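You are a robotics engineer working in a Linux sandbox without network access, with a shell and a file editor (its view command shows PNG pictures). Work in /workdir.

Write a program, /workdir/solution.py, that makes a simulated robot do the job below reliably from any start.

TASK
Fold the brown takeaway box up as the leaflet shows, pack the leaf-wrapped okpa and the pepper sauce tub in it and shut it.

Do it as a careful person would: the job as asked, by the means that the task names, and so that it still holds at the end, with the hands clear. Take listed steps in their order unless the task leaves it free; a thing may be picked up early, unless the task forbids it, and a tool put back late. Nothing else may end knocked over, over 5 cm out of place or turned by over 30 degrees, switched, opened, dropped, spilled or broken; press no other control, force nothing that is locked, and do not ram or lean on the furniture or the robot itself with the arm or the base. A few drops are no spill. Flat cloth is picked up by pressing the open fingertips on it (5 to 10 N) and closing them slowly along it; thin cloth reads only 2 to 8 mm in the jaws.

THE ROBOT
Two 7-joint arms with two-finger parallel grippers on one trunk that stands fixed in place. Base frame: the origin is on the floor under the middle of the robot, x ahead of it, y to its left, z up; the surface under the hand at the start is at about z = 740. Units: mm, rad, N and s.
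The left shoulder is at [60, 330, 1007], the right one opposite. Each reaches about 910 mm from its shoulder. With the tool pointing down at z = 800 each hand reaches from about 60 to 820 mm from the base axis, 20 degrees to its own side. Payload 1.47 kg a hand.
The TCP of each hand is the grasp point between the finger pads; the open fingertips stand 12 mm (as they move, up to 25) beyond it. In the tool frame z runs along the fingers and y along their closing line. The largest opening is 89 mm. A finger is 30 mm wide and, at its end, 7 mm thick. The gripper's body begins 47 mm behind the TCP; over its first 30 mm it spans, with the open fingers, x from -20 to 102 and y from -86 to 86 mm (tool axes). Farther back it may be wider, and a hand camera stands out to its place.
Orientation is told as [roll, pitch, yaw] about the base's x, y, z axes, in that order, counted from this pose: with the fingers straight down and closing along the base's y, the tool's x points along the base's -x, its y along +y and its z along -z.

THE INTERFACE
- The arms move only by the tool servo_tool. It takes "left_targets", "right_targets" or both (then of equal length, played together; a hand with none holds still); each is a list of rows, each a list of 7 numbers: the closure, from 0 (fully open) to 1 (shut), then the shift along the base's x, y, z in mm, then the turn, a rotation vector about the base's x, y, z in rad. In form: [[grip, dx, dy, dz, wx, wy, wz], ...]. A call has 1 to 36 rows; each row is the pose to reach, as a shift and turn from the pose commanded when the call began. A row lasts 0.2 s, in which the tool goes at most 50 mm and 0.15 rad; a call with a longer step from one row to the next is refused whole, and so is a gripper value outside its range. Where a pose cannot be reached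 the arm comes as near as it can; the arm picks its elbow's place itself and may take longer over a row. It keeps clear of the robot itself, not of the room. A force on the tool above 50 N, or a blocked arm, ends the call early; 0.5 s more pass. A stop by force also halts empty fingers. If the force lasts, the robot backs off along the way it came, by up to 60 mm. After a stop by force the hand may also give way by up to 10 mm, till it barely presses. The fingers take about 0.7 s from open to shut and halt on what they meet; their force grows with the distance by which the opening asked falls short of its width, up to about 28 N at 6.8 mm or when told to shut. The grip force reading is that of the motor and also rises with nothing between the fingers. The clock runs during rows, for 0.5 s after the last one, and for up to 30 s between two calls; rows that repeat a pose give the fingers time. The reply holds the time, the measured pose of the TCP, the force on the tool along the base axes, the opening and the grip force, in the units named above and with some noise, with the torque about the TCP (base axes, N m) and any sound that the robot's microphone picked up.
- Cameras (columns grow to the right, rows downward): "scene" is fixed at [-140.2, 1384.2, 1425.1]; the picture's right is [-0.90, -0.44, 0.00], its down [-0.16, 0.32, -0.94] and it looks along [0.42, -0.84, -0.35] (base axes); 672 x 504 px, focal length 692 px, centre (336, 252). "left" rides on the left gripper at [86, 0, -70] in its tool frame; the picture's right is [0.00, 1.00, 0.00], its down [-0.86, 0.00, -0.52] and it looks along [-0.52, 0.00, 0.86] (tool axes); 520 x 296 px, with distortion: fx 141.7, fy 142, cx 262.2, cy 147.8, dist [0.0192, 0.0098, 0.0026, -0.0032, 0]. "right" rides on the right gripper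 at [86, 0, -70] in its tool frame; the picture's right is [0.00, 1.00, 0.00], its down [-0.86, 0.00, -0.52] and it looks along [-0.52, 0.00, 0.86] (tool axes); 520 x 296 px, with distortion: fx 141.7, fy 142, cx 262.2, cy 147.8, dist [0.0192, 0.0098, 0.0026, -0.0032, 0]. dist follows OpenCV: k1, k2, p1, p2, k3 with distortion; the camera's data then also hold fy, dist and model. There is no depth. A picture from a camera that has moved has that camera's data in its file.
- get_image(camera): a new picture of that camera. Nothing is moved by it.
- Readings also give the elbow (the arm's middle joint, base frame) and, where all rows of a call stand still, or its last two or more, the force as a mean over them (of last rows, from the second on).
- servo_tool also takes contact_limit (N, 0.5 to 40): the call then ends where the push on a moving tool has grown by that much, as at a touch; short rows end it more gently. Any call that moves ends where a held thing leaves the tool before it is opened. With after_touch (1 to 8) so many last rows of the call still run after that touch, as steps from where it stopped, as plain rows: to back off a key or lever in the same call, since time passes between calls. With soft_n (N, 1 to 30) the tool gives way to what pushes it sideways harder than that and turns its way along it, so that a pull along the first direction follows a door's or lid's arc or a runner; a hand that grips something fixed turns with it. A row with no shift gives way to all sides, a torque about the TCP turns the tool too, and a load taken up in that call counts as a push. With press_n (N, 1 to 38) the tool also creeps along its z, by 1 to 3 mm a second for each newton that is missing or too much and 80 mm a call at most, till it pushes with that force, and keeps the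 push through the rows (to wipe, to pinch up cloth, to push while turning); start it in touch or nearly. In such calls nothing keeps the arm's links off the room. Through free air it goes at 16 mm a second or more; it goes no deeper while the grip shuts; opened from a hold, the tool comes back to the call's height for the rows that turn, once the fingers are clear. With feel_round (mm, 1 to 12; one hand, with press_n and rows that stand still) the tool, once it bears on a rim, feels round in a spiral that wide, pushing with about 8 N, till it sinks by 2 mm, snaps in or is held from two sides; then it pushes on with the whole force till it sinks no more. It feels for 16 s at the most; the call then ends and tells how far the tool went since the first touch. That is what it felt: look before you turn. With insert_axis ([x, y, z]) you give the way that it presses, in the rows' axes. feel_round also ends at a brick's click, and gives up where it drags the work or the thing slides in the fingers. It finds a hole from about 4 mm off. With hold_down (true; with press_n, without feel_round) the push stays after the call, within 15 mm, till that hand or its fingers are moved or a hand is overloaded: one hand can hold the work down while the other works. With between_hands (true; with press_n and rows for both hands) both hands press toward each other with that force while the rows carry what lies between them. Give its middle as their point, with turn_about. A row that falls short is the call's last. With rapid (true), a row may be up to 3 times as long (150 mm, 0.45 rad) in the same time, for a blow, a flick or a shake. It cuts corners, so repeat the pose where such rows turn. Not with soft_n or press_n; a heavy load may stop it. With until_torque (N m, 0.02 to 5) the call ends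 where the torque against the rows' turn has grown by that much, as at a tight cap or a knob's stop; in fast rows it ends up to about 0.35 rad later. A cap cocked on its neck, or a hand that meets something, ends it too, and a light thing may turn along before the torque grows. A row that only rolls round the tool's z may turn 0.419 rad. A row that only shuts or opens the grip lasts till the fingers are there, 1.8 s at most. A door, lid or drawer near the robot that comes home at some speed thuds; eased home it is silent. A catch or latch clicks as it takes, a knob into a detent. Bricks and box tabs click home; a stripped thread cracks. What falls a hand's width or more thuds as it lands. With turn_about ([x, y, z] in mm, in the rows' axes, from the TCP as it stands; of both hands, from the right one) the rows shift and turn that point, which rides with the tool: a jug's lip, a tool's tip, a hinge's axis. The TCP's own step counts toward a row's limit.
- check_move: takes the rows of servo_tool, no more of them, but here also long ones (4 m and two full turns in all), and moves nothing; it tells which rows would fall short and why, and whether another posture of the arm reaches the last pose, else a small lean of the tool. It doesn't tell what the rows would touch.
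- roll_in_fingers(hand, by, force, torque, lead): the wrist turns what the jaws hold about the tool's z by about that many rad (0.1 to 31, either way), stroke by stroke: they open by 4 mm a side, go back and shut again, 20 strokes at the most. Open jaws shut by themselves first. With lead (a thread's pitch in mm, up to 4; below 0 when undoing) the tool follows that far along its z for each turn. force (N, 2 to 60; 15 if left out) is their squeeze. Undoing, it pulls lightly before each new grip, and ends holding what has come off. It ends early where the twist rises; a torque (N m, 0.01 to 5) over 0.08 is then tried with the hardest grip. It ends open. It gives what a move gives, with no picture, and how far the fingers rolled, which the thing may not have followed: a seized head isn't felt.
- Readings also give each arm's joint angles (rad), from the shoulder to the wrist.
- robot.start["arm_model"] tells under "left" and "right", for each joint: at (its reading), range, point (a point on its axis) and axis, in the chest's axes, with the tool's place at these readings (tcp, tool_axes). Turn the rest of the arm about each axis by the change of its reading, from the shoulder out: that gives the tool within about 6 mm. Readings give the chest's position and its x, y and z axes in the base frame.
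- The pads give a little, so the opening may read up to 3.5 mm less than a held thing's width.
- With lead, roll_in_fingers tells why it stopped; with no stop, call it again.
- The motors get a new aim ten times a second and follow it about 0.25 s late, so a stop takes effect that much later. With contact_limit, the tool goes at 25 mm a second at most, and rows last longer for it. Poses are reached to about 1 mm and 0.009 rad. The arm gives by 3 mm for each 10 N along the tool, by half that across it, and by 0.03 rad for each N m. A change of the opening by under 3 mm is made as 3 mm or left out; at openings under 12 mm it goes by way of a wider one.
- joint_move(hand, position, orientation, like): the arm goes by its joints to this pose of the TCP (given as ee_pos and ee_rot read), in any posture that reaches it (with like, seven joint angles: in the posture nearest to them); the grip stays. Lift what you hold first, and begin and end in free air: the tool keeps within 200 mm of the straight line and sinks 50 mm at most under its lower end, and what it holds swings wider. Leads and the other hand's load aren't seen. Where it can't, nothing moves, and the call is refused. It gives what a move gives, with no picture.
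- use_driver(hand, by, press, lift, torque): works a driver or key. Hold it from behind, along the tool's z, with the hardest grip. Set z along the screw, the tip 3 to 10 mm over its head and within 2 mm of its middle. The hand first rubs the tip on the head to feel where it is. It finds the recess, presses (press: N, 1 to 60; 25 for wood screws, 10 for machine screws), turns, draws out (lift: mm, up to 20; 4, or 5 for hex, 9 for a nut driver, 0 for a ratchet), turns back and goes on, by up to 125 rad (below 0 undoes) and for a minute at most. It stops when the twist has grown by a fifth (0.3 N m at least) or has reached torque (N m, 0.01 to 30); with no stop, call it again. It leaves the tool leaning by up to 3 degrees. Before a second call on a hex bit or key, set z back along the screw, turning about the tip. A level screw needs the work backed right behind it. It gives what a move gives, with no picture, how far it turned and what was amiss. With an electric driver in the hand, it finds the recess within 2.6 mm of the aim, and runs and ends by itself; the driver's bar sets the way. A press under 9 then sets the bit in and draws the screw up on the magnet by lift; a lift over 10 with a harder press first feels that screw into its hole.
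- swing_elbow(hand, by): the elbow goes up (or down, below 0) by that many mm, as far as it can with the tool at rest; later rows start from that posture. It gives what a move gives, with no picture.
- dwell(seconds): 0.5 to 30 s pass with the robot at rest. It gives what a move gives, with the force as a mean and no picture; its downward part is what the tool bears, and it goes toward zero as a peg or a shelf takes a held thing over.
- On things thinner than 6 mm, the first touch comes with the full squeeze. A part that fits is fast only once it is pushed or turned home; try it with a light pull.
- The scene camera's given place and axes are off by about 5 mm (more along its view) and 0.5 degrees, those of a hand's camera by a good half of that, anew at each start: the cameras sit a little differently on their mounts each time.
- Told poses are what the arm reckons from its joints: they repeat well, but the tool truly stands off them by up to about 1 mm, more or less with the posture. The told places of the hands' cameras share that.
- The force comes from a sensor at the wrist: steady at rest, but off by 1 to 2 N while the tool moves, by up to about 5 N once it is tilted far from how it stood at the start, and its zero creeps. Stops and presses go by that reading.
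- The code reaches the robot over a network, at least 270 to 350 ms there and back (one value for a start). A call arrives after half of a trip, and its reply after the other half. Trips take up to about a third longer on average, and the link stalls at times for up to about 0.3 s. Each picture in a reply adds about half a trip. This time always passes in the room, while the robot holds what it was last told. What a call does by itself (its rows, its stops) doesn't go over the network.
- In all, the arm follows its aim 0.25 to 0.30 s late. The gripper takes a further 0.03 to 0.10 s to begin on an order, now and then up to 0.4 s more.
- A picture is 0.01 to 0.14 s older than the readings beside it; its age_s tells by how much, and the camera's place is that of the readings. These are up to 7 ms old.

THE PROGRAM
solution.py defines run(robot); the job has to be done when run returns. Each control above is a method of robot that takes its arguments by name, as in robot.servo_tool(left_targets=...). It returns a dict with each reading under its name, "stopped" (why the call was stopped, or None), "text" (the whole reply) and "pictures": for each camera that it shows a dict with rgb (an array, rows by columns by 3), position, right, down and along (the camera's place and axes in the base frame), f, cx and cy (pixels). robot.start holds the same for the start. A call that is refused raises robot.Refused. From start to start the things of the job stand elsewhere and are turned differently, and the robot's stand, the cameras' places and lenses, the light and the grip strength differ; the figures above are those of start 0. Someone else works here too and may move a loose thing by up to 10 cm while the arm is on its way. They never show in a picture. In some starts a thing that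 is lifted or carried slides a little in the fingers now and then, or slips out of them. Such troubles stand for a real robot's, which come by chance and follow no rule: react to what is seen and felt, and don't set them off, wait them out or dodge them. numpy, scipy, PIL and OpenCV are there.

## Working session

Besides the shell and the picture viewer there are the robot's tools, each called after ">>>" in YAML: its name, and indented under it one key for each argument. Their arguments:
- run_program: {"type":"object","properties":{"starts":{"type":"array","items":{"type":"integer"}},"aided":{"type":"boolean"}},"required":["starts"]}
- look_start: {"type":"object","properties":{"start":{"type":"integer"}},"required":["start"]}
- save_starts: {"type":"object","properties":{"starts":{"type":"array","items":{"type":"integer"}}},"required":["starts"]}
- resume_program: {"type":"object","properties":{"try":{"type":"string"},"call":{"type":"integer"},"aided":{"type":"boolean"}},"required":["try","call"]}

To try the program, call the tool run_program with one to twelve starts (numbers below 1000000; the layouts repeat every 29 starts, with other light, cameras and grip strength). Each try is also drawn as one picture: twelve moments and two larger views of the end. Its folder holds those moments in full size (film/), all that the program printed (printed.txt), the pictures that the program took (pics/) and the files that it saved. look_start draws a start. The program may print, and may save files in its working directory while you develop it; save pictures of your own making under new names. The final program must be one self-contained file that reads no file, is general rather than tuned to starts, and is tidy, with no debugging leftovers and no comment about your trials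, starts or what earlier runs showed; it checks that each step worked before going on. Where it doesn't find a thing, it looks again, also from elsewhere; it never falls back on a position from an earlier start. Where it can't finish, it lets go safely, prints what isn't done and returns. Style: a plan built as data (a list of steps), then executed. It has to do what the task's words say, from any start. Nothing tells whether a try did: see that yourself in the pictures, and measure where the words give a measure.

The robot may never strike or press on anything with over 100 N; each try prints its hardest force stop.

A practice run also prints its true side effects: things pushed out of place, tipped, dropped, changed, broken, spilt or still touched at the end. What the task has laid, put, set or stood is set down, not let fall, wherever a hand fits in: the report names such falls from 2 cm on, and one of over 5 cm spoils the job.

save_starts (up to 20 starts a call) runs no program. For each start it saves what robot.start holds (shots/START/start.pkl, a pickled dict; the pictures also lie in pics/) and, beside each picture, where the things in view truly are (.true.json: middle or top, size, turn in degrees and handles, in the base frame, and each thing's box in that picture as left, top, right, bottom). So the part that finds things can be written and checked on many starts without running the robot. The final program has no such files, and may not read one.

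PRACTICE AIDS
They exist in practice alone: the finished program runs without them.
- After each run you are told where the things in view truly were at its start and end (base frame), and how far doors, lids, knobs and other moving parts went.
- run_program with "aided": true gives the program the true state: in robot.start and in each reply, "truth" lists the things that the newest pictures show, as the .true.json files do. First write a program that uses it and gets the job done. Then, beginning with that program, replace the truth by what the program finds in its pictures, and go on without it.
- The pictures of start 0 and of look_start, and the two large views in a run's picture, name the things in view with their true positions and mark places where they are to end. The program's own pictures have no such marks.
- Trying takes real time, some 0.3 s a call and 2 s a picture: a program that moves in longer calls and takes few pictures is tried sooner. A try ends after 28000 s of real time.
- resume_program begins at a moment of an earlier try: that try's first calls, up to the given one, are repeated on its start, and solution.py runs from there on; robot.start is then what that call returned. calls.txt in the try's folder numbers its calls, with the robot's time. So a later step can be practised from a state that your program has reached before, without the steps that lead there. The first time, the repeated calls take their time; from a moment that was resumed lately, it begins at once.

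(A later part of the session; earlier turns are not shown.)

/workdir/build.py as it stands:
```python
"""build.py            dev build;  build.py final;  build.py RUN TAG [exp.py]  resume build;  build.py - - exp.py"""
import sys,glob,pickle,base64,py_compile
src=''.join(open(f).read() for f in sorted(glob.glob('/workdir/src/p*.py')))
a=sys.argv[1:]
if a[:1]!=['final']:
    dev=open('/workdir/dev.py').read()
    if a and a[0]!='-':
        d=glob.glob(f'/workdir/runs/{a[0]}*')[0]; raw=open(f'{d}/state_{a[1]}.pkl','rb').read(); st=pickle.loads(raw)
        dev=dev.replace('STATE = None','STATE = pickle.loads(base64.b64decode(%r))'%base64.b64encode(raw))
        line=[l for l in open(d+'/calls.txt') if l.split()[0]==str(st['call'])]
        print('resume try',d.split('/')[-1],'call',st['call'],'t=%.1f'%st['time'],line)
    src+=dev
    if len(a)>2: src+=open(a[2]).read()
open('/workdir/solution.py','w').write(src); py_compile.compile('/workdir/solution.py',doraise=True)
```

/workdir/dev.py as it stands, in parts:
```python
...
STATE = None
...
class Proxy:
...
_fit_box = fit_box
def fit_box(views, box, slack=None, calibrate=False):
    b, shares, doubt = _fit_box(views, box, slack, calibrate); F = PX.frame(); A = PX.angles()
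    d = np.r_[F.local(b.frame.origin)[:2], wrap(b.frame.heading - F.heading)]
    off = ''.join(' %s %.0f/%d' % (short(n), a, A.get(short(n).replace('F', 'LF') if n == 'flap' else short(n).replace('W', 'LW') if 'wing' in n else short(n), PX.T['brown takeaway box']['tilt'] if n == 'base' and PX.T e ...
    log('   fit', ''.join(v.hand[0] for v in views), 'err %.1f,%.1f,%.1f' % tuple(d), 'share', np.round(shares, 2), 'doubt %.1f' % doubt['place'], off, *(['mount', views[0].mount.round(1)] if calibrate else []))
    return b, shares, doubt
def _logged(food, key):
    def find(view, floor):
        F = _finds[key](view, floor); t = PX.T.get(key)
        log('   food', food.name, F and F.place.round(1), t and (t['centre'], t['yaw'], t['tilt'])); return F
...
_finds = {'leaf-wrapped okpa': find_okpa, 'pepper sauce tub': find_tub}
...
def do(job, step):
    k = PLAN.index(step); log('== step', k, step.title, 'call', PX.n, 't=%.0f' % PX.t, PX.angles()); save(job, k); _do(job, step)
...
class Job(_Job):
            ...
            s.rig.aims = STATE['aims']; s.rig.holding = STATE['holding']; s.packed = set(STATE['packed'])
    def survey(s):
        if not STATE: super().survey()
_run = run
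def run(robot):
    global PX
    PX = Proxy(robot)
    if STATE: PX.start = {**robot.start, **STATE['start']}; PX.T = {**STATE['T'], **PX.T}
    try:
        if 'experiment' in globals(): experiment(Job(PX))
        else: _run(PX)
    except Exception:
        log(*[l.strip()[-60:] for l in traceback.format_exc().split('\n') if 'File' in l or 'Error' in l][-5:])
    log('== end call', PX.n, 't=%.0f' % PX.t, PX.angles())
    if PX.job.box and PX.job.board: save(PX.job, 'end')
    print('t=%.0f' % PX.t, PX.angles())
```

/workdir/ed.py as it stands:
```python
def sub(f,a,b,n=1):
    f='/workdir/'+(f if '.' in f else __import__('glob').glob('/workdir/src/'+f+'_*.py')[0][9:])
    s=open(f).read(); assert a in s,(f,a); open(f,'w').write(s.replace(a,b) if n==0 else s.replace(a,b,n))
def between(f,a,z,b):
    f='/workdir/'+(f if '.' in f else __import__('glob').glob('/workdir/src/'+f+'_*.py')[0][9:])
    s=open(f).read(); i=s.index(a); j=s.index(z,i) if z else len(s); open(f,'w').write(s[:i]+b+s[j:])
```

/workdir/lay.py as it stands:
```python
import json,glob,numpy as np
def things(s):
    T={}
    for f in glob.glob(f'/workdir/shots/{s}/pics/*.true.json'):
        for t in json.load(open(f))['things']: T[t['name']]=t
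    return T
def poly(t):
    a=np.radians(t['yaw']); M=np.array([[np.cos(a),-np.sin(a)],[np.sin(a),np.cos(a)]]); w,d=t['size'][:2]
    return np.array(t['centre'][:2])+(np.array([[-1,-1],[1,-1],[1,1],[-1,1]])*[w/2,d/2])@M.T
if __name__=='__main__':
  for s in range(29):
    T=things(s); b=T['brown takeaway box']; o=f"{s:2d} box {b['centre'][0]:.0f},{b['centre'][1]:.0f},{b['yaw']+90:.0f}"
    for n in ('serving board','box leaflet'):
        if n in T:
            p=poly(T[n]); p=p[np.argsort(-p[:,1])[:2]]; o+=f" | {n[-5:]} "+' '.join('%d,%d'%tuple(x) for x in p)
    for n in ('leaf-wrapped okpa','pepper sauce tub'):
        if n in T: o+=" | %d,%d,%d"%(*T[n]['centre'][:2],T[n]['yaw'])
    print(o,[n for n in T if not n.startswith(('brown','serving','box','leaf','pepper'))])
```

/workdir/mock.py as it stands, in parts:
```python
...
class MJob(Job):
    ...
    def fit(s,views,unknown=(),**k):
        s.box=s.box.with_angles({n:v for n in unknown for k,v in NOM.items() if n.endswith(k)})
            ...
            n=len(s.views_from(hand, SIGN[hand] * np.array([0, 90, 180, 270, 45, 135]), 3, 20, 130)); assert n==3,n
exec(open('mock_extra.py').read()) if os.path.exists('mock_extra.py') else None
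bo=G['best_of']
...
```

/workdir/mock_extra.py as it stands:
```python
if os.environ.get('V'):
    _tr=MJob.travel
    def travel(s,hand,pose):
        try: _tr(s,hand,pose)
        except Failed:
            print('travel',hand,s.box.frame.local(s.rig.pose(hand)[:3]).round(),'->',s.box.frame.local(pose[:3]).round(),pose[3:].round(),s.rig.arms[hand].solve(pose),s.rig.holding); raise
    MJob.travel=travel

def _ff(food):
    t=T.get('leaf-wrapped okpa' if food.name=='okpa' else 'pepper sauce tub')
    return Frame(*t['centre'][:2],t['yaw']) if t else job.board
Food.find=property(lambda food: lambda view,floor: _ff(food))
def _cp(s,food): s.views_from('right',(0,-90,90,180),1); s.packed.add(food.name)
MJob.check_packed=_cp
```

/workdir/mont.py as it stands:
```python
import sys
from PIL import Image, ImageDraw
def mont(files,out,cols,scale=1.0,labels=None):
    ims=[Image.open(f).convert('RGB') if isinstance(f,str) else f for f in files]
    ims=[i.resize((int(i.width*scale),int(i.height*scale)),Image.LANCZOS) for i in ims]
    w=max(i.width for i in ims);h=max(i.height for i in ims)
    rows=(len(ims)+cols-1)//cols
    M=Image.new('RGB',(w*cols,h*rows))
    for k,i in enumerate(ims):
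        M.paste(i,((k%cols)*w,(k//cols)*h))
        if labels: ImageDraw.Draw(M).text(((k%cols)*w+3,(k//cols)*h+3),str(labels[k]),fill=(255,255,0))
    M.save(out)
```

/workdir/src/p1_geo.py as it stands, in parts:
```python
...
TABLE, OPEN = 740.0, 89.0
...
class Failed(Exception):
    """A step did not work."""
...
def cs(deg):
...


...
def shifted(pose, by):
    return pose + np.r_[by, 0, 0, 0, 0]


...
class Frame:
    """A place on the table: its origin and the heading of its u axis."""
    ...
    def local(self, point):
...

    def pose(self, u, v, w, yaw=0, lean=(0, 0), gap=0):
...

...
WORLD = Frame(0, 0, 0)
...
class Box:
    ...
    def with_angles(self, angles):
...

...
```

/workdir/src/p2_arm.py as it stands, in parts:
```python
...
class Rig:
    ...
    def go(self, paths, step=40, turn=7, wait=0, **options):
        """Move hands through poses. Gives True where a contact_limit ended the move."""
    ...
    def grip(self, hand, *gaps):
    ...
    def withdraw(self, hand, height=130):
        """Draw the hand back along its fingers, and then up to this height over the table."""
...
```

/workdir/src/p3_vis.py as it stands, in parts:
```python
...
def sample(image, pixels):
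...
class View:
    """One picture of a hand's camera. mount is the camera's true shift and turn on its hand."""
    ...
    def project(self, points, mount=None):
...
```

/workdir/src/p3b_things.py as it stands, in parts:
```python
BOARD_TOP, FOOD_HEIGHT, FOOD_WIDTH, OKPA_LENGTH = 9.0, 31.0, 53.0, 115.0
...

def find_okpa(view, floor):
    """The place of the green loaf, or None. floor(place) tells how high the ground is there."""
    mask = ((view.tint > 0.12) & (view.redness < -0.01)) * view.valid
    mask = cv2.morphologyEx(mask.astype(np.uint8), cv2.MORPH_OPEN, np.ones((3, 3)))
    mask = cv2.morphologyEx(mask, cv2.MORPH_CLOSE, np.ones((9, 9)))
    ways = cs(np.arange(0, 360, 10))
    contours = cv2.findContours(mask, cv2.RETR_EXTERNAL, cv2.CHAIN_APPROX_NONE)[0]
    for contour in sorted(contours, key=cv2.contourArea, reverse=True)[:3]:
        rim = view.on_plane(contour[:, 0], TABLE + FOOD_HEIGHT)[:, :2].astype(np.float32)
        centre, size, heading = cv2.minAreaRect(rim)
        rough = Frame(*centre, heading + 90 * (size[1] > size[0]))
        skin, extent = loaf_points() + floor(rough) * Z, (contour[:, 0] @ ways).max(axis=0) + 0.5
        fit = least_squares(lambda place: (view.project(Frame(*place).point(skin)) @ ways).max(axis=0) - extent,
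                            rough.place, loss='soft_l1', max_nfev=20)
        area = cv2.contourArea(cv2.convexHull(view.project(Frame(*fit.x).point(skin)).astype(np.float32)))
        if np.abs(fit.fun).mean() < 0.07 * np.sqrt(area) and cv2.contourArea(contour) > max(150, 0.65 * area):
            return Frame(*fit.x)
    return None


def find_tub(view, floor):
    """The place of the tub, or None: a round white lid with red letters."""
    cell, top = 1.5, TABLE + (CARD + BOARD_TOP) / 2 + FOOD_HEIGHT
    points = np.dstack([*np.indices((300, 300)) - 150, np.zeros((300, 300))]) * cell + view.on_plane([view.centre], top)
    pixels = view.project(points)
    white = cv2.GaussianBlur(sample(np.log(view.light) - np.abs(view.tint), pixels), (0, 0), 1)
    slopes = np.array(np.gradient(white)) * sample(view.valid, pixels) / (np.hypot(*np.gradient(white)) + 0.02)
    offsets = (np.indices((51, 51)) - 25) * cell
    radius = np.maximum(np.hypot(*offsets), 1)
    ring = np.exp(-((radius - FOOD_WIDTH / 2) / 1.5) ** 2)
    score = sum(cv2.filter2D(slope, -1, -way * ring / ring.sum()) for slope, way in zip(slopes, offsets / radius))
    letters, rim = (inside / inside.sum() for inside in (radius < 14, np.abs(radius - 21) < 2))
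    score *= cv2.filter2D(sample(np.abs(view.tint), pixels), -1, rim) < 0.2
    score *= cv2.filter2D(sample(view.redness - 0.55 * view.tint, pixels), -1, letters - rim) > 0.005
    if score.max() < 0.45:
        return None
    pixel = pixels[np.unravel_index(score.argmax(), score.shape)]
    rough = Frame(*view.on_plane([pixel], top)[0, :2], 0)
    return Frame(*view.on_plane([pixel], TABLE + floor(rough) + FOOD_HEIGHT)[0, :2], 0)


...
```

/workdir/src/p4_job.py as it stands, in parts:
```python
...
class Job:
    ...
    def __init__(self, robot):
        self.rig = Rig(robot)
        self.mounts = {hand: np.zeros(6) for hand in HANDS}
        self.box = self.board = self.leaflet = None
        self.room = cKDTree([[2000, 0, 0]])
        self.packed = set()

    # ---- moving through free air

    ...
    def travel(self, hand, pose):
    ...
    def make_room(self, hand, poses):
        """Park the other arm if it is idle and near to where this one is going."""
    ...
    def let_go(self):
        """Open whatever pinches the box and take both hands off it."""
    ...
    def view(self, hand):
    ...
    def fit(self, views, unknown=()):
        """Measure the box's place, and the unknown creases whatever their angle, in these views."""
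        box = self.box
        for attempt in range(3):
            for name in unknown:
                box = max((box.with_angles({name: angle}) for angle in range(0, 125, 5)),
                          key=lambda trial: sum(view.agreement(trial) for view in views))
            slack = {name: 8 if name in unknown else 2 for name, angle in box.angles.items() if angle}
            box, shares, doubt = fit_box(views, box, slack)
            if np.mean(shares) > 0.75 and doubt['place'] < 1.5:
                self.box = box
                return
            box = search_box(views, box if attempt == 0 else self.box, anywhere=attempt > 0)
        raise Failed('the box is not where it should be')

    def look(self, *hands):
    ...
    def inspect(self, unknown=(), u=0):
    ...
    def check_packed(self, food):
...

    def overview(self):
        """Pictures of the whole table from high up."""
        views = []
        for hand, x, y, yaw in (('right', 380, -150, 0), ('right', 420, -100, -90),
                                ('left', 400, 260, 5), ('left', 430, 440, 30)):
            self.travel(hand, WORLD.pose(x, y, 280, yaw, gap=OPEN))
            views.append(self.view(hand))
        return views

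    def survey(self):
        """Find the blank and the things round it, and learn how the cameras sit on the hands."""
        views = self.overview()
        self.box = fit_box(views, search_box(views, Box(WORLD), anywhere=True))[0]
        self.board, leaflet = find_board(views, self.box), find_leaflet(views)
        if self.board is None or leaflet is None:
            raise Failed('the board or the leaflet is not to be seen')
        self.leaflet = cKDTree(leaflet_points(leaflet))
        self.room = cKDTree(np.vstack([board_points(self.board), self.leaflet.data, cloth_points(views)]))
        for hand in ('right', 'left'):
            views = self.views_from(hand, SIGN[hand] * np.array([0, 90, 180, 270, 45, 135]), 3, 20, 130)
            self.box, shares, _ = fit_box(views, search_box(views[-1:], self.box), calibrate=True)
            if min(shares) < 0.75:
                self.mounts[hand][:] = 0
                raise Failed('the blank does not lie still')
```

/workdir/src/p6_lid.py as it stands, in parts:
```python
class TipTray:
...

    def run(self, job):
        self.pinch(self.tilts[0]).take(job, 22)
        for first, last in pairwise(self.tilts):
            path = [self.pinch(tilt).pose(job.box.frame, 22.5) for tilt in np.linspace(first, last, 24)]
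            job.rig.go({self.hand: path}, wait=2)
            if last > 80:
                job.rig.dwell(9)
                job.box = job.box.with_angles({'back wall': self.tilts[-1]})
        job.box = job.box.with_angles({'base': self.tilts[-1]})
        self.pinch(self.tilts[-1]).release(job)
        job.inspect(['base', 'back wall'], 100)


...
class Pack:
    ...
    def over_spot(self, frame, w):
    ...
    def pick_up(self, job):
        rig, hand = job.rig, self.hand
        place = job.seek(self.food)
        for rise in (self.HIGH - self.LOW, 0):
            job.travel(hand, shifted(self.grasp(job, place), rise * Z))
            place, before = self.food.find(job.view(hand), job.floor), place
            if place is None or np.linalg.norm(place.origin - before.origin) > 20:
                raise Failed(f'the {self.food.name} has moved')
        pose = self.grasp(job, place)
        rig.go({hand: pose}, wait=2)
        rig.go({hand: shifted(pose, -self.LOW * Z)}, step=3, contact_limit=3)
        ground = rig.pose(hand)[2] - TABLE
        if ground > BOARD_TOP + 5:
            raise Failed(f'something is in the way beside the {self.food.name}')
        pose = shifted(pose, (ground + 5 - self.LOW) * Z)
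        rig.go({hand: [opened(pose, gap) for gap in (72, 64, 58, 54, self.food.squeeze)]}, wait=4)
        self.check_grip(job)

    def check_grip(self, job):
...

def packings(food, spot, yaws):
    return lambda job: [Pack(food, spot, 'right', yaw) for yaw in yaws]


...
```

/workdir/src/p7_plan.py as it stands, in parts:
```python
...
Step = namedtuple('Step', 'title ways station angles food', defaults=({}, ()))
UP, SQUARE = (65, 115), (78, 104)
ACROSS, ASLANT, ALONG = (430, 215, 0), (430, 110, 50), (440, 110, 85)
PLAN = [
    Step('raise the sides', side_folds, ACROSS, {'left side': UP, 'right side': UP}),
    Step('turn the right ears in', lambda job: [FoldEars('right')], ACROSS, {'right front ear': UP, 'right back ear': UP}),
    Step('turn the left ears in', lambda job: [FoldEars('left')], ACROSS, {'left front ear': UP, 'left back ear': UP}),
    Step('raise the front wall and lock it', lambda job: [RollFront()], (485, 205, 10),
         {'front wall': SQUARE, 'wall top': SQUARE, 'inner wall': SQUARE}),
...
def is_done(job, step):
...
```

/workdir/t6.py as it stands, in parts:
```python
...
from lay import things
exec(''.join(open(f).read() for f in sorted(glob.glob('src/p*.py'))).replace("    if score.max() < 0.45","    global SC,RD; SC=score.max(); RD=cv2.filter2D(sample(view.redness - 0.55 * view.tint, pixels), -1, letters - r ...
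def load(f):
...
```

View /workdir/v/m.png

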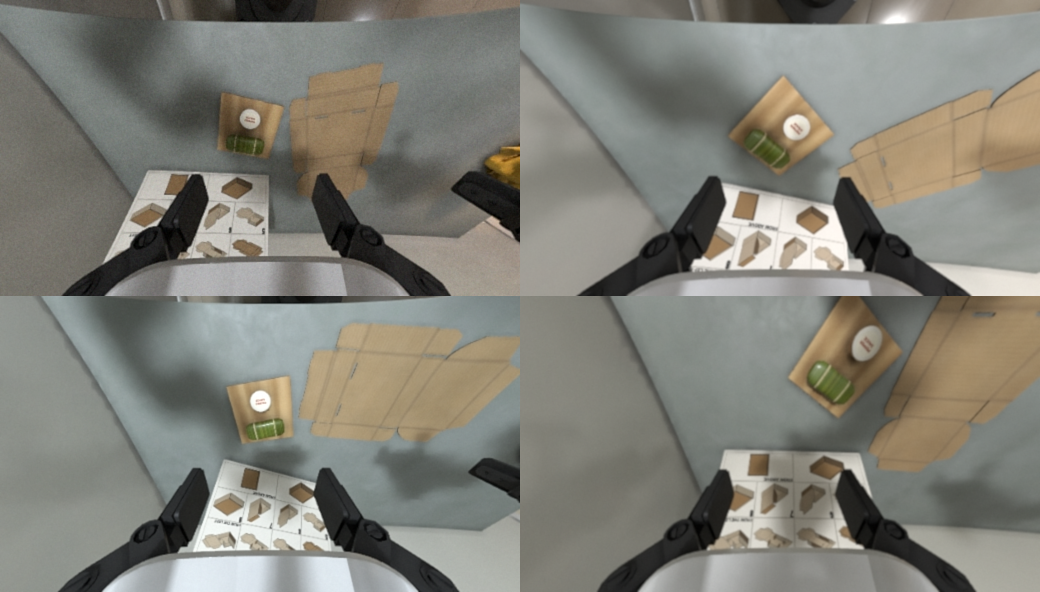

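```bash
cd /workdir && python3 - <<'E'
from ed import *
between('p3b',"    letters, rim = (inside","    pixel = pixels[","""    disc = radius < FOOD_WIDTH / 2 - 4
    score *= cv2.filter2D(sample(np.abs(view.tint), pixels), -1, disc / disc.sum()) < 0.2
    if expected is not None:
        score += 0.2 * (np.linalg.norm(expected.local(points)[..., :2], axis=2) < 15)
    if score.max() < 0.62:
        return None
""")
sub('p3b','a round white lid with red letters.','a round white lid of the right size. Less will do where it is expected.')
sub('p3b','def find_tub(view, floor):','def find_tub(view, floor, expected=None):')
sub('p3b','def find_okpa(view, floor):','def find_okpa(view, floor, expected=None):')
sub('p3b','        rough = Frame(*centre, heading + 90 * (size[1] > size[0]))\n','        rough = Frame(*centre, heading + 90 * (size[1] > size[0]))\n')
sub('p6',"self.food.find(job.view(hand), job.floor)","self.food.find(job.view(hand), job.floor, place)")
sub('dev.py',"def find(view, floor):\n        F = _finds[key](view, floor)","def find(*a):\n        F = _finds[key](*a)")
sub('mock_extra.py','lambda view,floor:','lambda *a:')
E
cat > t7.py <<'E'
import glob,json,sys
from PIL import Image
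from lay import things
from mont import mont
exec(''.join(open(f).read() for f in sorted(glob.glob('src/p*.py'))))
def load(f):
    c=json.load(open(f[:-4]+'.json')); c['rgb']=np.array(Image.open(f).convert('RGB')); v=View(c,'right',np.zeros(6),np.array([[0,0,0,1.]])); v.rgb=c['rgb']; return v
if __name__=='__main__':
  ims=[]
  for s in (0,1,16,19):
    v=load(glob.glob(f'shots/{s}/pics/*_right.png')[0]); x,y=v.project(np.array(things(s)['leaf-wrapped okpa']['centre'])).astype(int); S=np.s_[y-30:y+30,x-40:x+40]
    print(s,v.redness[y-3:y+3,x-8:x+8].mean(),v.tint[y-3:y+3,x-8:x+8].mean())
    m=np.dstack([(v.tint>0.12)&(v.redness<-0.01),v.valid,np.clip(0.5-v.redness*4,0,1)])*255
    ims+=[Image.fromarray(v.rgb[S]),Image.fromarray(m[S].astype(np.uint8))]
  mont(ims,'v/m.png',4,3)
E
python3 t7.py
```

```text
0 -0.025396308 0.35855404
1 -0.021635406 0.37061533
16 -0.03517005 0.2653271
19 -0.032058645 0.2537119
```

View /workdir/v/m.png

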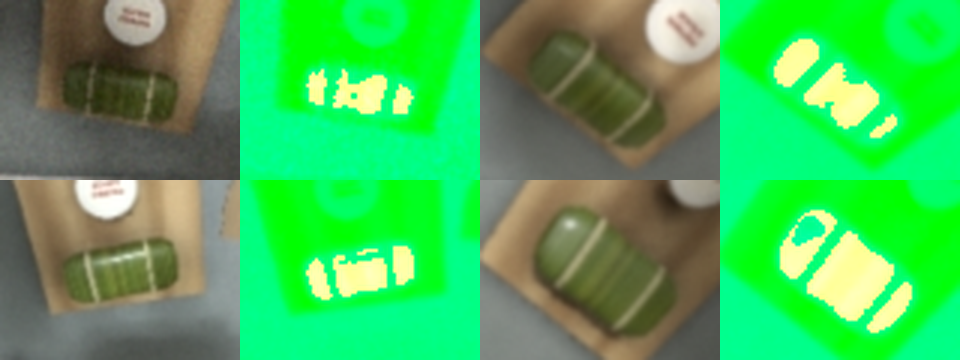

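```bash
cd /workdir && python3 - <<'E'
from ed import *
sub('p3b',"mask = ((view.tint > 0.12) & (view.redness < -0.01)) * view.valid","mask = (0.4 * view.tint - view.redness > 0.06) * (view.redness < 0.06) * view.valid")
sub('t6.py',"< 0.45","< 0.62",0); sub('t6.py',"; RD=cv2.filter2D(sample(view.redness - 0.55 * view.tint, pixels), -1, letters - rim).flat[score.argmax()]","; RD=0")
E
python3 t6.py | sed 's/ [0-9.]*\/0.000//g; s/ltub.*//' | paste - - | cut -c1-150; python3 build.py 052 10
```

```text
388_right.png [366. -92. 155.] [ 323.9 -168.1    0. ] 0.9 0	392_right.png [362. -83. 156.] [ 322.5 -159.7    0. ] 0.91 0
395_right.png [363. -83. 155.] [ 323.4 -159.5    0. ] 0.89 0	400_right.png None None 0.56 0
407_right.png [445. 140. 173.] None 0.44 0	409_right.png None [ 324.9 -167.2    0. ] 0.9 0
411_right.png [446. 133. 172.] [ 329.7 -164.4    0. ] 0.91 0	415_right.png None [ 324.4 -167.1    0. ] 0.91 0
417_right.png None [ 322.5 -167.1    0. ] 0.68 0	0  rkpa [ 0. -2.] rtub [ 0. -2.] lkpa [  2. -12.] 
1  rkpa [ 0. -4.] rtub [ 0. -3.] lkpa [-3.  3.] 	2  rkpa [-0. -1.] rtub [-2.  1.] lkpa - 
3  rkpa [2. 1.] rtub [1. 0.] lkpa [1. 2.] 	4  rkpa [-4. -2.] rtub - lkpa [  6. -10.] 
5  rkpa [-2.  1.] rtub [-3.  2.] lkpa [ 3. -5.] 	6  rkpa [-6. -3.] rtub - lkpa [-7.  0.] 
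7  rkpa [-1. -5.] rtub [ 0. -4.] lkpa - 	8  rkpa [ 3. -0.] rtub [ 1. -2.] lkpa [ 0. -0.] 
9  rkpa [ 2. -3.] rtub [ 1. -2.] lkpa [-2. -6.] 	10  rkpa [-1.  2.] rtub [-2. -0.] lkpa - 
11  rkpa - rtub [ 1. -0.] lkpa - 	12  rkpa [-0. -1.] rtub [-2. -1.] lkpa - 
13  rkpa [-2. -1.] rtub [1. 0.] lkpa - 	14  rkpa [-1.  0.] rtub [-2.  2.] lkpa [-2.  6.] 
15  rkpa [-5. -4.] rtub - lkpa [ 1. -2.] 	16  rkpa [-1. -2.] rtub [-1. -1.] lkpa [2. 9.] 
17  rkpa [3. 4.] rtub [2. 2.] lkpa - 	18  rkpa [-0. -0.] rtub [-3.  0.] lkpa [-1. -7.] 
19  rkpa [2. 2.] rtub [4. 0.] lkpa [-4. -3.] 	20  rkpa [ 4. -0.] rtub - lkpa [ 1. -8.] 
21  rkpa [-3.  2.] rtub - lkpa [-0.  6.] 	22  rkpa [1. 4.] rtub [-1.  0.] lkpa [3. 2.] 
23  rkpa [1. 2.] rtub [0. 1.] lkpa [3. 1.] 	24  rkpa - rtub - lkpa [-1.  4.] 
25  rkpa [3. 1.] rtub [2. 2.] lkpa [-7. -4.] 	26  rkpa [ 1. -2.] rtub [-1. -1.] lkpa [5. 7.] 
27  rkpa [-1. -3.] rtub [-1. -2.] lkpa [-4. -3.] 	28  rkpa [-3. -0.] rtub [-5. -2.] lkpa [11.  5.] 
resume try 052_start20 call 347 t=847.9 ['347 848.4 s get_image\n']
```

```bash
cd /workdir && python3 - <<'E'
from ed import *
between('p7','def run(robot):',None,'''def carry_out(job, step):
    """Work at a step till it is seen to be done. After a mishap the hands let go and the box is measured anew."""
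    mishap = False
    for tries_left in range(TRIES, -1, -1):
        try:
            if mishap:
                job.let_go()
            if not job.surveyed:
                job.survey()
            elif mishap:
                job.find_again(step.angles)
            if is_done(job, step):
                return True
            if tries_left:
                do(job, step)
            mishap = False
        except Failed as trouble:
            print(f'While trying to {step.title}: {trouble}')
            mishap = True
    return False


def run(robot):
    job = Job(robot)
    for number, step in enumerate(PLAN):
        if not carry_out(job, step):
            print('Not done:', '; '.join(step.title for step in PLAN[number:]))
            break
    try:
        job.let_go()
    except Failed as trouble:
        print(f'The hands may not be clear: {trouble}')
''')
sub('p7',"UP, SQUARE =","TRIES = 6\nUP, SQUARE =")
sub('p4',"        self.packed = set()\n","        self.packed = set()\n        self.surveyed, self.overviews = False, 0\n")
between('p4','    def overview(self):','    def survey','''    def overview(self):
        """Pictures of the whole table from high up, each time from somewhat other places."""
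        views, aside = [], 35 * cs(110 * self.overviews) * (self.overviews > 0)
        self.overviews += 1
        for hand, *place, yaw in (('right', 380, -150, 0), ('right', 420, -100, -90),
                                  ('left', 400, 260, 5), ('left', 430, 440, 30)):
            self.travel(hand, WORLD.pose(*place + aside, 280, yaw, gap=OPEN))
            views.append(self.view(hand))
        return views

    def find_again(self, unknown):
        try:
            self.inspect(unknown)
        except Failed:
            self.fit(self.overview(), unknown)

''')
sub('p4',"""                raise Failed('the blank does not lie still')
""","""                raise Failed('the blank does not lie still')
        self.surveyed = True
""")
between('p4',"            for name in unknown:\n","            slack =","""            box = guess_angles(views, box, unknown)
""")
sub('p3',"def fit_box(",'''def guess_angles(views, box, names):
    """The box with these creases at the angles at which its silhouette suits the views best."""
    def agreement(trial):
        return sum(view.agreement(trial) for view in views)

    guesses = [box] + [box.with_angles(dict.fromkeys(names, angle)) for angle in (0, 45) if len(names) > 1]
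    for number, guess in enumerate(guesses):
        for name in [*names, *list(names)[:-1]]:
            guess = max((guess.with_angles({name: angle}) for angle in range(0, 125, 5)), key=agreement)
        guesses[number] = guess
    return max(guesses, key=agreement)


def fit_box(''')
between('p6',"    def run(self, job):\n        rig, hand = job.rig, self.hand\n        job.make_room(hand, [self.over","def packings",'''    def carry(self, job, pose):
        """Take the food over the walls to this place."""
        path = [shifted(end, (TABLE + 78 - end[2]) * Z) for end in (job.rig.aims[self.hand], pose)]
        job.rig.go({self.hand: path}, step=20, turn=5, wait=2)
        self.check_grip(job)

    def lower(self, job):
        """Go down till the food meets something. Gives the height of the fingertips then."""
        rig = job.rig
        rig.go({self.hand: shifted(rig.aims[self.hand], (TABLE + 2 - rig.aims[self.hand][2]) * Z)}, step=3, contact_limit=2)
        return rig.pose(self.hand)[2] - TABLE

    def run(self, job):
        rig, hand = job.rig, self.hand
        job.make_room(hand, [self.over_spot(job.box.frame, self.HIGH)])
        self.pick_up(job)
        origin = rig.aims[hand]
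        try:
            self.carry(job, self.over_spot(job.box.frame, 0))
            job.look(hand)
            self.carry(job, self.over_spot(job.box.frame, 0))
            if self.lower(job) > 30:
                raise Failed(f'the {self.food.name} does not go down into the box')
        except Failed:
            self.check_grip(job)
            self.carry(job, origin)
            self.lower(job)
            raise
        finally:
            rig.grip(hand, 61)
            rig.withdraw(hand)
        job.check_packed(self.food)


''')
sub('dev.py',"    def survey(s):\n        if not STATE: super().survey()\n","            s.surveyed = True\n")
sub('mock.py',"    def survey(s):\n","    def survey(s):\n        s.surveyed=True\n")
E
timeout 550 python3 mock.py 0 | cut -c 1-3,90-200; python3 build.py 052 10
```

```text
0 4 | 485,205,10 <ll> | 430,130,50 <ll> | 430,130,50 | 440,110,85 <ll> | 440,110,85 | 440,110,85 | 440,110,85    |
resume try 052_start20 call 347 t=847.9 ['347 848.4 s get_image\n']
```

>>> resume_program:
  try: "052_start20"
  call: 347
  aided: true

```text
start 20: the program ran to its end; ended at 1163 s after 131 calls; force stops 0; side effects: none; picture: runs/053_start20/film.png
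truly, at the start (base frame, mm): brown takeaway box middle [411.0, 222.0, 741.0], turned -59.0 degrees; leaf-wrapped okpa middle [367.0, -87.0, 765.0], turned -25.0 degrees; brown takeaway box inside top [412.0, 223.0, 743.0], turned -59.0 degrees; pepper sauce tub middle [326.0, -164.0, 764.0], turned -28.0 degrees; serving board middle [347.0, -124.0, 744.0], turned -28.0 degrees; brown takeaway box right front ear middle [383.0, 69.0, 741.0], turned to -0.0 degrees (shut 90.0, open 0.0); box leaflet middle [703.0, -167.0, 873.0], turned -86.0 degrees; brown takeaway box right side middle [471.0, 122.0, 741.0], turned to 0.0 degrees (shut 90.0, open 0.0); brown takeaway box front wall middle [323.0, 170.0, 741.0], turned to -0.0 degrees (shut 90.0, open 0.0); brown takeaway box back wall middle [498.0, 275.0, 741.0], turned to -0.0 degrees (shut 90.0, open 0.0); brown takeaway box left side middle [350.0, 322.0, 741.0], turned to 0.0 degrees (shut 90.0, open 0.0); brown takeaway box wall top middle [299.0, 155.0, 741.0], turned to -0.0 degrees (shut 90.0, open 0.0); brown takeaway box left front ear middle [263.0, 269.0, 741.0], turned to -0.0 degrees (shut 90.0, open 0.0); brown takeaway box left back ear middle [437.0, 374.0, 741.0], turned to 0.0 degrees (shut 90.0, open 0.0); brown takeaway box inner wall middle [275.0, 140.0, 741.0], turned to -0.0 degrees (shut 90.0, open 0.0); brown takeaway box right back ear middle [557.0, 175.0, 741.0], turned to 0.0 degrees (shut 90.0, open 0.0)
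truly, at the end (base frame, mm): brown takeaway box middle [438.0, 107.0, 741.0], turned -6.0 degrees; leaf-wrapped okpa middle [444.0, 138.0, 759.0], turned -6.0 degrees; brown takeaway box inside top [438.0, 109.0, 743.0], turned -6.0 degrees; pepper sauce tub middle [373.0, -118.0, 764.0], turned -31.0 degrees; brown takeaway box wall top middle [431.0, 34.0, 792.0], turned to 83.7 degrees (shut 90.0, open 0.0); brown takeaway box inner wall middle [431.0, 38.0, 768.0], turned to 95.4 degrees (shut 90.0, open 0.0); brown takeaway box front wall middle [430.0, 31.0, 767.0], turned to 89.5 degrees (shut 90.0, open 0.0); brown takeaway box right side middle [529.0, 98.0, 767.0], turned to 88.9 degrees (shut 90.0, open 0.0); brown takeaway box left side middle [346.0, 116.0, 767.0], turned to 88.9 degrees (shut 90.0, open 0.0); brown takeaway box right back ear middle [509.0, 175.0, 767.0], turned to 87.2 degrees (shut 90.0, open 0.0); brown takeaway box left back ear middle [382.0, 188.0, 767.0], turned to 86.0 degrees (shut 90.0, open 0.0); serving board middle [347.0, -124.0, 744.0], turned -28.0 degrees; brown takeaway box back wall middle [447.0, 203.0, 757.0], turned to 38.2 degrees (shut 90.0, open 0.0); brown takeaway box lid middle [455.0, 279.0, 816.0], turned to -0.5 degrees (shut 90.0, open 0.0); brown takeaway box right lid wing middle [539.0, 261.0, 833.0], turned to 95.5 degrees (shut 90.0, open 0.0); brown takeaway box left lid wing middle [370.0, 278.0, 833.0], turned to 97.1 degrees (shut 90.0, open 0.0)
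truly, parts that move: brown takeaway box right front ear turns from 90 (shut) to 0 (open) degrees: -0 at the start, -0 to -0 on the way, -0 at the end; brown takeaway box right side turns from 90 (shut) to 0 (open) degrees: 0 at the start, 0 to 88.9 on the way, 88.9 at the end; brown takeaway box front wall turns from 90 (shut) to 0 (open) degrees: -0 at the start, -0 to 89.5 on the way, 89.5 at the end; brown takeaway box back wall turns from 90 (shut) to 0 (open) degrees: -0 at the start, -0 to 38.2 on the way, 38.2 at the end; brown takeaway box left side turns from 90 (shut) to 0 (open) degrees: 0 at the start, 0 to 88.9 on the way, 88.9 at the end; brown takeaway box wall top turns from 90 (shut) to 0 (open) degrees: -0 at the start, -0 to 83.7 on the way, 83.7 at the end; brown takeaway box left front ear turns from 90 (shut) to 0 (open) degrees: -0 at the start, -0 to -0 on the way, -0 at the end; brown takeaway box left back ear turns from 90 (shut) to 0 (open) degrees: 0 at the start, 0 to 86 on the way, 86 at the end
While trying to pack the sauce tub: the box is not where it should be
While trying to pack the sauce tub: the box is not where it should be
While trying to pack the sauce tub: the sauce tub has moved
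While trying to pack the sauce tub: the box is not where it should be
While trying to pack the sauce tub: the box is not where it should be
While trying to pack the sauce tub: the box is not where it should be
Not done: pack the sauce tub; shut the lid
t=1162 {'BW': 38, 'FW': 90, 'IW': 95, 'LBE': 86, 'LFE': 90, 'LLW': 97, 'LS': 89, 'LF': 75, 'RBE': 87, 'RFE': 90, 'RLW': 96, 'RS': 89, 'WT': 84}
```

```bash
cd /workdir && ./L | cut -c1-150
```

```text
/workdir/runs/053_start20/
== step 10 pack the sauce tub call 347 t=848 {'BW': 38, 'FW': 90, 'IW': 95, 'LBE': 86, 'LFE': 90, 'LLW': 97, 'LS': 89, 'LF': 75, 'RBE': 87, 'RFE': 90,
   chose [437. 106.  84.] Pack{'hand': 'right', 'yaw': 180} room 15 0.0s
348 J r:-239,62,189.4 g89 BW=38 FW=90 IW=95 LBE=86 LF=75 LFE=90 LLW=97 LS=89 RBE=87 RFE=90 RLW=96 RS=89 WT=84 box=438,107,84,t0 j[ 1.  -0.4 -0.4  2.5 
   food sauce tub [ 325.6 -163.3    0. ] ([326.0, -164.0, 764.0], -28.0, 0)
350 J r:-281,84,131.0 g89 j[ 0.2 -0.5  0.4  2.7  0.2  0.9 -1.1]
351 s r:-280,83,124.7 g72 OK=31,-2,19,y-90,t1 TUB=-281,83,24,y-112,t0
   food sauce tub [ 325.3 -164.     0. ] ([326.0, -164.0, 764.0], -28.0, 0)
353 J r:-282,84,61.9 g72 j[ 1.1 -0.3 -0.6  2.8 -0.3  0.6 -0.7]
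   food sauce tub [ 323.9 -164.3    0. ] ([326.0, -164.0, 764.0], -28.0, 0)
355 s r:-282,85,62.4 g72
356 s r:-282,85,9.1 g72 F-0,0,2 ROOM-8 j[ 1.2 -0.1 -0.6  2.8 -0.1  0.4 -0.8] stopped in row 20 (right hand): the force on the tool changed by as much 
357 s r:-282,85,14.5 g52 ROOM-4 TUB=-280,85,25,y-112,t0
358 s r:-31,0,78.4 g52 TUB=-30,0,89,y-112,t0
   fit r err -0.5,1.3,0.1 share [0.69] doubt 0.8 
   fit r err -0.5,1.3,0.1 share [0.68] doubt 0.7 
   fit r err -0.6,1.3,0.1 share [0.69] doubt 0.8 
   FAILED the box is not where it should be
360 s r:-282,85,78.1 g52 TUB=-280,85,89,y-112,t0
361 s r:-282,85,13.8 g52 ROOM-4 TUB=-280,85,25,y-112,t0 j[ 1.2 -0.1 -0.6  2.8 -0.2  0.4 -0.8] stopped in row 24 (right hand): the force on the tool ch
362 s r:-282,85,13.3 g61 ROOM-4
363 s r:-282,85,130.1 g61
364 s r:-282,85,175.1 g61
365 J l:-17,0,157.9 g0 j[-1.   0.4  1.7  2.2 -0.5  1.1  2.4]
366 s l:-16,1,169.4 g89
   fit l err -2.8,-1.0,0.5 share [0.97] doubt 1.1 
== step 10 pack the sauce tub call 367 t=900 {'BW': 38, 'FW': 90, 'IW': 95, 'LBE': 86, 'LFE': 90, 'LLW': 97, 'LS': 89, 'LF': 75, 'RBE': 87, 'RFE': 90,
   chose [439. 104.  85.] Pack{'hand': 'right', 'yaw': 180} room 15 0.0s
368 J l:366,-4,292.6 g89 j[-2.   0.5  1.9  1.9 -0.5  1.4  0.1]
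369 s l:366,-4,279.9 g0
370 J r:-238,61,181.0 g61 j[ 1.  -0.4 -0.4  2.5 -0.2  1.  -0.8]
371 s r:-240,61,190.4 g89
   food sauce tub [ 323.5 -163.5    0. ] ([324.0, -163.0, 764.0], -28.0, 0)
373 J r:-281,86,130.7 g89 j[ 0.2 -0.5  0.4  2.7  0.2  0.9 -1.1]
374 s r:-281,86,124.9 g72
   food sauce tub [ 322.7 -163.7    0. ] ([324.0, -163.0, 764.0], -28.0, 0)
376 J r:-281,86,61.3 g72 j[ 1.1 -0.3 -0.6  2.8 -0.3  0.6 -0.7]
   food sauce tub [ 322.9 -163.4    0. ] ([324.0, -163.0, 764.0], -28.0, 0)
378 s r:-281,86,62.9 g72
379 s r:-281,86,9.0 g72 ROOM-8 j[ 1.2 -0.1 -0.6  2.8 -0.1  0.4 -0.8] stopped in row 20 (right hand): the force on the tool changed by as much as was a
380 s r:-281,86,14.7 g52 ROOM-3
381 s r:-33,-1,78.3 g52 TUB=-32,0,89,y-112,t0
   fit r err -0.5,1.4,-0.0 share [0.69] doubt 0.7 
   fit r err -0.5,1.5,-0.0 share [0.69] doubt 0.6 
   fit r err -0.5,1.4,-0.0 share [0.69] doubt 0.7 
   FAILED the box is not where it should be
383 s r:-281,86,78.5 g52 TUB=-280,86,89,y-112,t0
384 s r:-281,86,14.0 g52 ROOM-4 TUB=-280,86,25,y-112,t0 j[ 1.1 -0.1 -0.6  2.8 -0.2  0.4 -0.8] stopped in row 24 (right hand): the force on the tool ch
385 s r:-281,86,13.8 g61 ROOM-4
386 s r:-281,86,129.8 g61
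387 s r:-281,86,175.3 g61
388 J l:-18,-2,157.6 g0 j[-1.   0.4  1.7  2.2 -0.5  1.1  2.4]
389 s l:-17,-1,170.0 g89
   fit l err -2.7,-0.8,0.4 share [0.99] doubt 1.0 
== step 10 pack the sauce tub call 390 t=956 {'BW': 38, 'FW': 90, 'IW': 95, 'LBE': 86, 'LFE': 90, 'LLW': 97, 'LS': 89, 'LF': 75, 'RBE': 87, 'RFE': 90,
   chose [438. 104.  84.] Pack{'hand': 'right', 'yaw': 180} room 15 0.0s
391 J l:366,-4,293.1 g89 j[-2.   0.5  1.9  1.9 -0.5  1.4  0.1]
392 s l:365,-4,279.4 g0
393 J r:-239,61,181.4 g61 j[ 1.1 -0.4 -0.5  2.5 -0.2  1.  -0.8]
394 s r:-239,61,190.0 g89
   food sauce tub [ 321.1 -162.5    0. ] ([323.0, -163.0, 764.0], -28.0, 0)
396 J r:-280,88,130.4 g89 j[ 0.2 -0.5  0.4  2.7  0.2  0.9 -1.1]
397 s r:-280,89,124.9 g72
   food sauce tub [ 321.3 -162.2    0. ] ([323.0, -163.0, 764.0], -28.0, 0)
399 J r:-280,88,61.9 g72 j[ 1.1 -0.3 -0.6  2.8 -0.3  0.6 -0.7]
   food sauce tub [ 371.1 -117.4    0. ] ([372.0, -117.0, 764.0], -30.0, 0)
   FAILED the sauce tub has moved
401 s r:-280,88,169.8 g72 TUB=-229,42,24,y-114,t0
402 J l:-18,-1,157.2 g0 j[-1.   0.4  1.7  2.2 -0.5  1.1  2.4]
403 s l:-18,-1,170.3 g89
   fit l err -3.1,-0.5,0.4 share [0.98] doubt 1.0 
== step 10 pack the sauce tub call 404 t=980 {'BW': 38, 'FW': 90, 'IW': 95, 'LBE': 86, 'LFE': 90, 'LLW': 97, 'LS': 89, 'LF': 75, 'RBE': 87, 'RFE': 90,
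   chose [438. 104.  84.] Pack{'hand': 'right', 'yaw': 180} room 15 0.0s
405 J l:366,-4,292.3 g89 j[-2.   0.5  1.9  1.9 -0.5  1.4  0.1]
406 s l:365,-5,280.0 g0
407 J r:-238,61,183.7 g72 j[ 1.  -0.4 -0.4  2.5 -0.2  1.  -0.8]
408 s r:-239,61,190.5 g89
   food sauce tub [ 371.4 -117.7    0. ] ([372.0, -117.0, 764.0], -30.0, 0)
410 J r:-240,61,260.0 g89 j[ 0.2 -0.4  0.3  2.3  0.2  1.3 -1.1]
411 J r:-231,43,130.8 g89 j[-1.7  0.3  2.3  2.5 -0.3  0.9 -0.7]
412 s r:-230,42,124.8 g72
   food sauce tub [ 370.6 -117.2    0. ] ([372.0, -117.0, 764.0], -30.0, 0)
414 J r:-230,44,62.2 g72 j[-1.1  0.4  1.7  2.5 -0.6  0.7 -0.5]
   food sauce tub [ 371.7 -117.3    0. ] ([372.0, -117.0, 764.0], -30.0, 0)
416 s r:-230,42,62.1 g72
417 s r:-230,42,9.2 g72 F1,1,2 ROOM-8 j[-0.7  0.4  1.2  2.5 -0.7  0.6 -0.4] stopped in row 20 (right hand): the force on the tool changed by as much a
418 s r:-230,42,14.1 g52 ROOM-3
419 s r:-33,-1,77.8 g52 TUB=-33,0,89,y-114,t0
   fit r err -0.4,1.1,0.1 share [0.69] doubt 0.8 
   fit r err -0.4,1.2,0.1 share [0.69] doubt 0.7 
   fit r err -0.5,1.2,0.1 share [0.69] doubt 0.8 
   FAILED the box is not where it should be
421 s r:-230,42,78.4 g52 TUB=-229,42,89,y-114,t0
422 s r:-231,41,13.8 g52 ROOM-4 TUB=-230,41,25,y-114,t0 j[-0.7  0.3  1.2  2.6 -0.5  0.5 -0.5] stopped in row 24 (right hand): the force on the tool ch
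423 s r:-230,42,13.4 g61 ROOM-4
424 s r:-230,42,129.6 g61
425 s r:-231,42,175.4 g61
426 J l:-18,-1,157.8 g0 j[-1.   0.4  1.7  2.2 -0.5  1.1  2.4]
427 s l:-18,-0,169.3 g89
   fit l err -2.9,-0.8,0.6 share [0.95] doubt 1.0 
== step 10 pack the sauce tub call 428 t=1038 {'BW': 38, 'FW': 90, 'IW': 95, 'LBE': 86, 'LFE': 90, 'LLW': 97, 'LS': 89, 'LF': 75, 'RBE': 87, 'RFE': 90
   chose [439. 104.  85.] Pack{'hand': 'right', 'yaw': 180} room 15 0.0s
429 J l:366,-4,291.9 g89 j[-2.   0.5  1.9  1.9 -0.5  1.4  0.1]
430 s l:365,-4,280.3 g0
431 J r:-231,42,260.1 g61 j[ 1.  -0.4 -0.4  2.2 -0.1  1.3 -0.7]
432 J r:-239,61,181.9 g61 j[ 1.  -0.4 -0.4  2.5 -0.2  1.  -0.8]
433 s r:-239,62,189.1 g89
   food sauce tub [ 371. -118.    0.] ([372.0, -118.0, 764.0], -31.0, 0)
435 J r:-239,62,260.0 g89 j[ 0.2 -0.4  0.3  2.3  0.2  1.3 -1.1]
436 J r:-231,43,130.8 g89 j[-1.7  0.3  2.3  2.5 -0.3  0.9 -0.7]
437 s r:-231,43,125.0 g72
   food sauce tub [ 370.2 -117.1    0. ] ([372.0, -118.0, 764.0], -31.0, 0)
439 J r:-230,44,62.2 g72 j[-1.1  0.3  1.7  2.5 -0.6  0.7 -0.5]
   food sauce tub [ 371.9 -118.7    0. ] ([372.0, -118.0, 764.0], -31.0, 0)
441 s r:-232,42,62.1 g72
442 s r:-231,43,9.0 g72 ROOM-8 j[-0.7  0.4  1.2  2.6 -0.7  0.6 -0.4] stopped in row 20 (right hand): the force on the tool changed by as much as was a
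443 s r:-232,41,13.9 g52 ROOM-4
444 s r:-33,-1,77.8 g52 TUB=-32,-1,89,y-115,t0
   fit r err -0.8,1.2,0.1 share [0.69] doubt 0.7 
   fit r err -0.6,1.3,0.0 share [0.68] doubt 0.7 
   fit r err -0.6,1.3,0.1 share [0.68] doubt 0.7 
   FAILED the box is not where it should be
446 s r:-231,42,78.4 g52 TUB=-230,41,89,y-115,t0
447 s r:-232,41,13.7 g52 ROOM-4 TUB=-230,41,25,y-115,t0 j[-0.7  0.3  1.2  2.6 -0.5  0.5 -0.5] stopped in row 24 (right hand): the force on the tool ch
448 s r:-232,41,13.1 g61 ROOM-4
449 s r:-231,41,130.2 g61
450 s r:-232,41,175.0 g61
451 J l:-18,-2,157.3 g0 j[-1.   0.4  1.7  2.2 -0.5  1.1  2.4]
452 s l:-18,-1,170.5 g89
   fit l err -1.4,-0.9,0.6 share [0.99] doubt 0.8 
== step 10 pack the sauce tub call 453 t=1100 {'BW': 38, 'FW': 90, 'IW': 95, 'LBE': 86, 'LFE': 90, 'LLW': 97, 'LS': 89, 'LF': 75, 'RBE': 87, 'RFE': 90
   chose [439. 106.  85.] Pack{'hand': 'right', 'yaw': 180} room 15 0.0s
454 J l:365,-4,292.3 g89 j[-2.   0.5  1.9  1.9 -0.5  1.4  0.1]
455 s l:365,-4,280.2 g0
456 J r:-231,41,260.4 g61 j[ 1.  -0.4 -0.4  2.2 -0.1  1.3 -0.8]
457 J r:-239,61,181.0 g61 j[ 1.  -0.4 -0.4  2.5 -0.2  1.  -0.8]
458 s r:-239,61,190.0 g89
   food sauce tub [ 372.4 -118.2    0. ] ([373.0, -118.0, 764.0], -31.0, 0)
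460 J r:-238,61,260.0 g89 j[ 0.2 -0.4  0.3  2.3  0.2  1.2 -1.1]
461 J r:-231,42,130.9 g89 j[-1.7  0.3  2.3  2.5 -0.3  0.9 -0.7]
462 s r:-231,42,125.0 g72
   food sauce tub [ 371.2 -118.1    0. ] ([373.0, -118.0, 764.0], -31.0, 0)
464 J r:-231,43,61.8 g72 j[-1.1  0.3  1.7  2.5 -0.6  0.7 -0.5]
   food sauce tub [ 372.9 -118.2    0. ] ([373.0, -118.0, 764.0], -31.0, 0)
466 s r:-231,41,62.0 g72
467 s r:-231,41,9.2 g72 F0,2,2 ROOM-8 j[-0.7  0.4  1.2  2.5 -0.7  0.6 -0.4] stopped in row 20 (right hand): the force on the tool changed by as much a
468 s r:-231,42,14.3 g52 ROOM-3
469 s r:-32,-1,78.0 g52 TUB=-31,0,89,y-115,t0
   fit r err -0.8,0.8,0.2 share [0.68] doubt 0.7 
   fit r err -0.8,1.0,0.1 share [0.66] doubt 0.8 
   fit r err -0.5,1.0,0.1 share [0.66] doubt 0.8 
   FAILED the box is not where it should be
471 s r:-231,42,78.0 g52 TUB=-230,42,89,y-115,t0
472 s r:-231,41,13.6 g52 ROOM-4 TUB=-230,41,25,y-115,t0 j[-0.7  0.3  1.2  2.6 -0.5  0.5 -0.5] stopped in row 24 (right hand): the force on the tool ch
473 s r:-231,41,13.0 g61 ROOM-5
474 s r:-231,41,129.6 g61
475 s r:-231,41,174.8 g61
476 J l:-16,-2,157.8 g0 j[-1.   0.4  1.7  2.2 -0.5  1.1  2.4]
477 s l:-16,-1,169.8 g89
   fit l err -1.5,-0.8,0.5 share [0.96] doubt 0.7 
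== end call 478 t=1162 {'BW': 38, 'FW': 90, 'IW': 95, 'LBE': 86, 'LFE': 90, 'LLW': 97, 'LS': 89, 'LF': 75, 'RBE': 87, 'RFE': 90, 'RLW': 96, 'RS': 89, 
```

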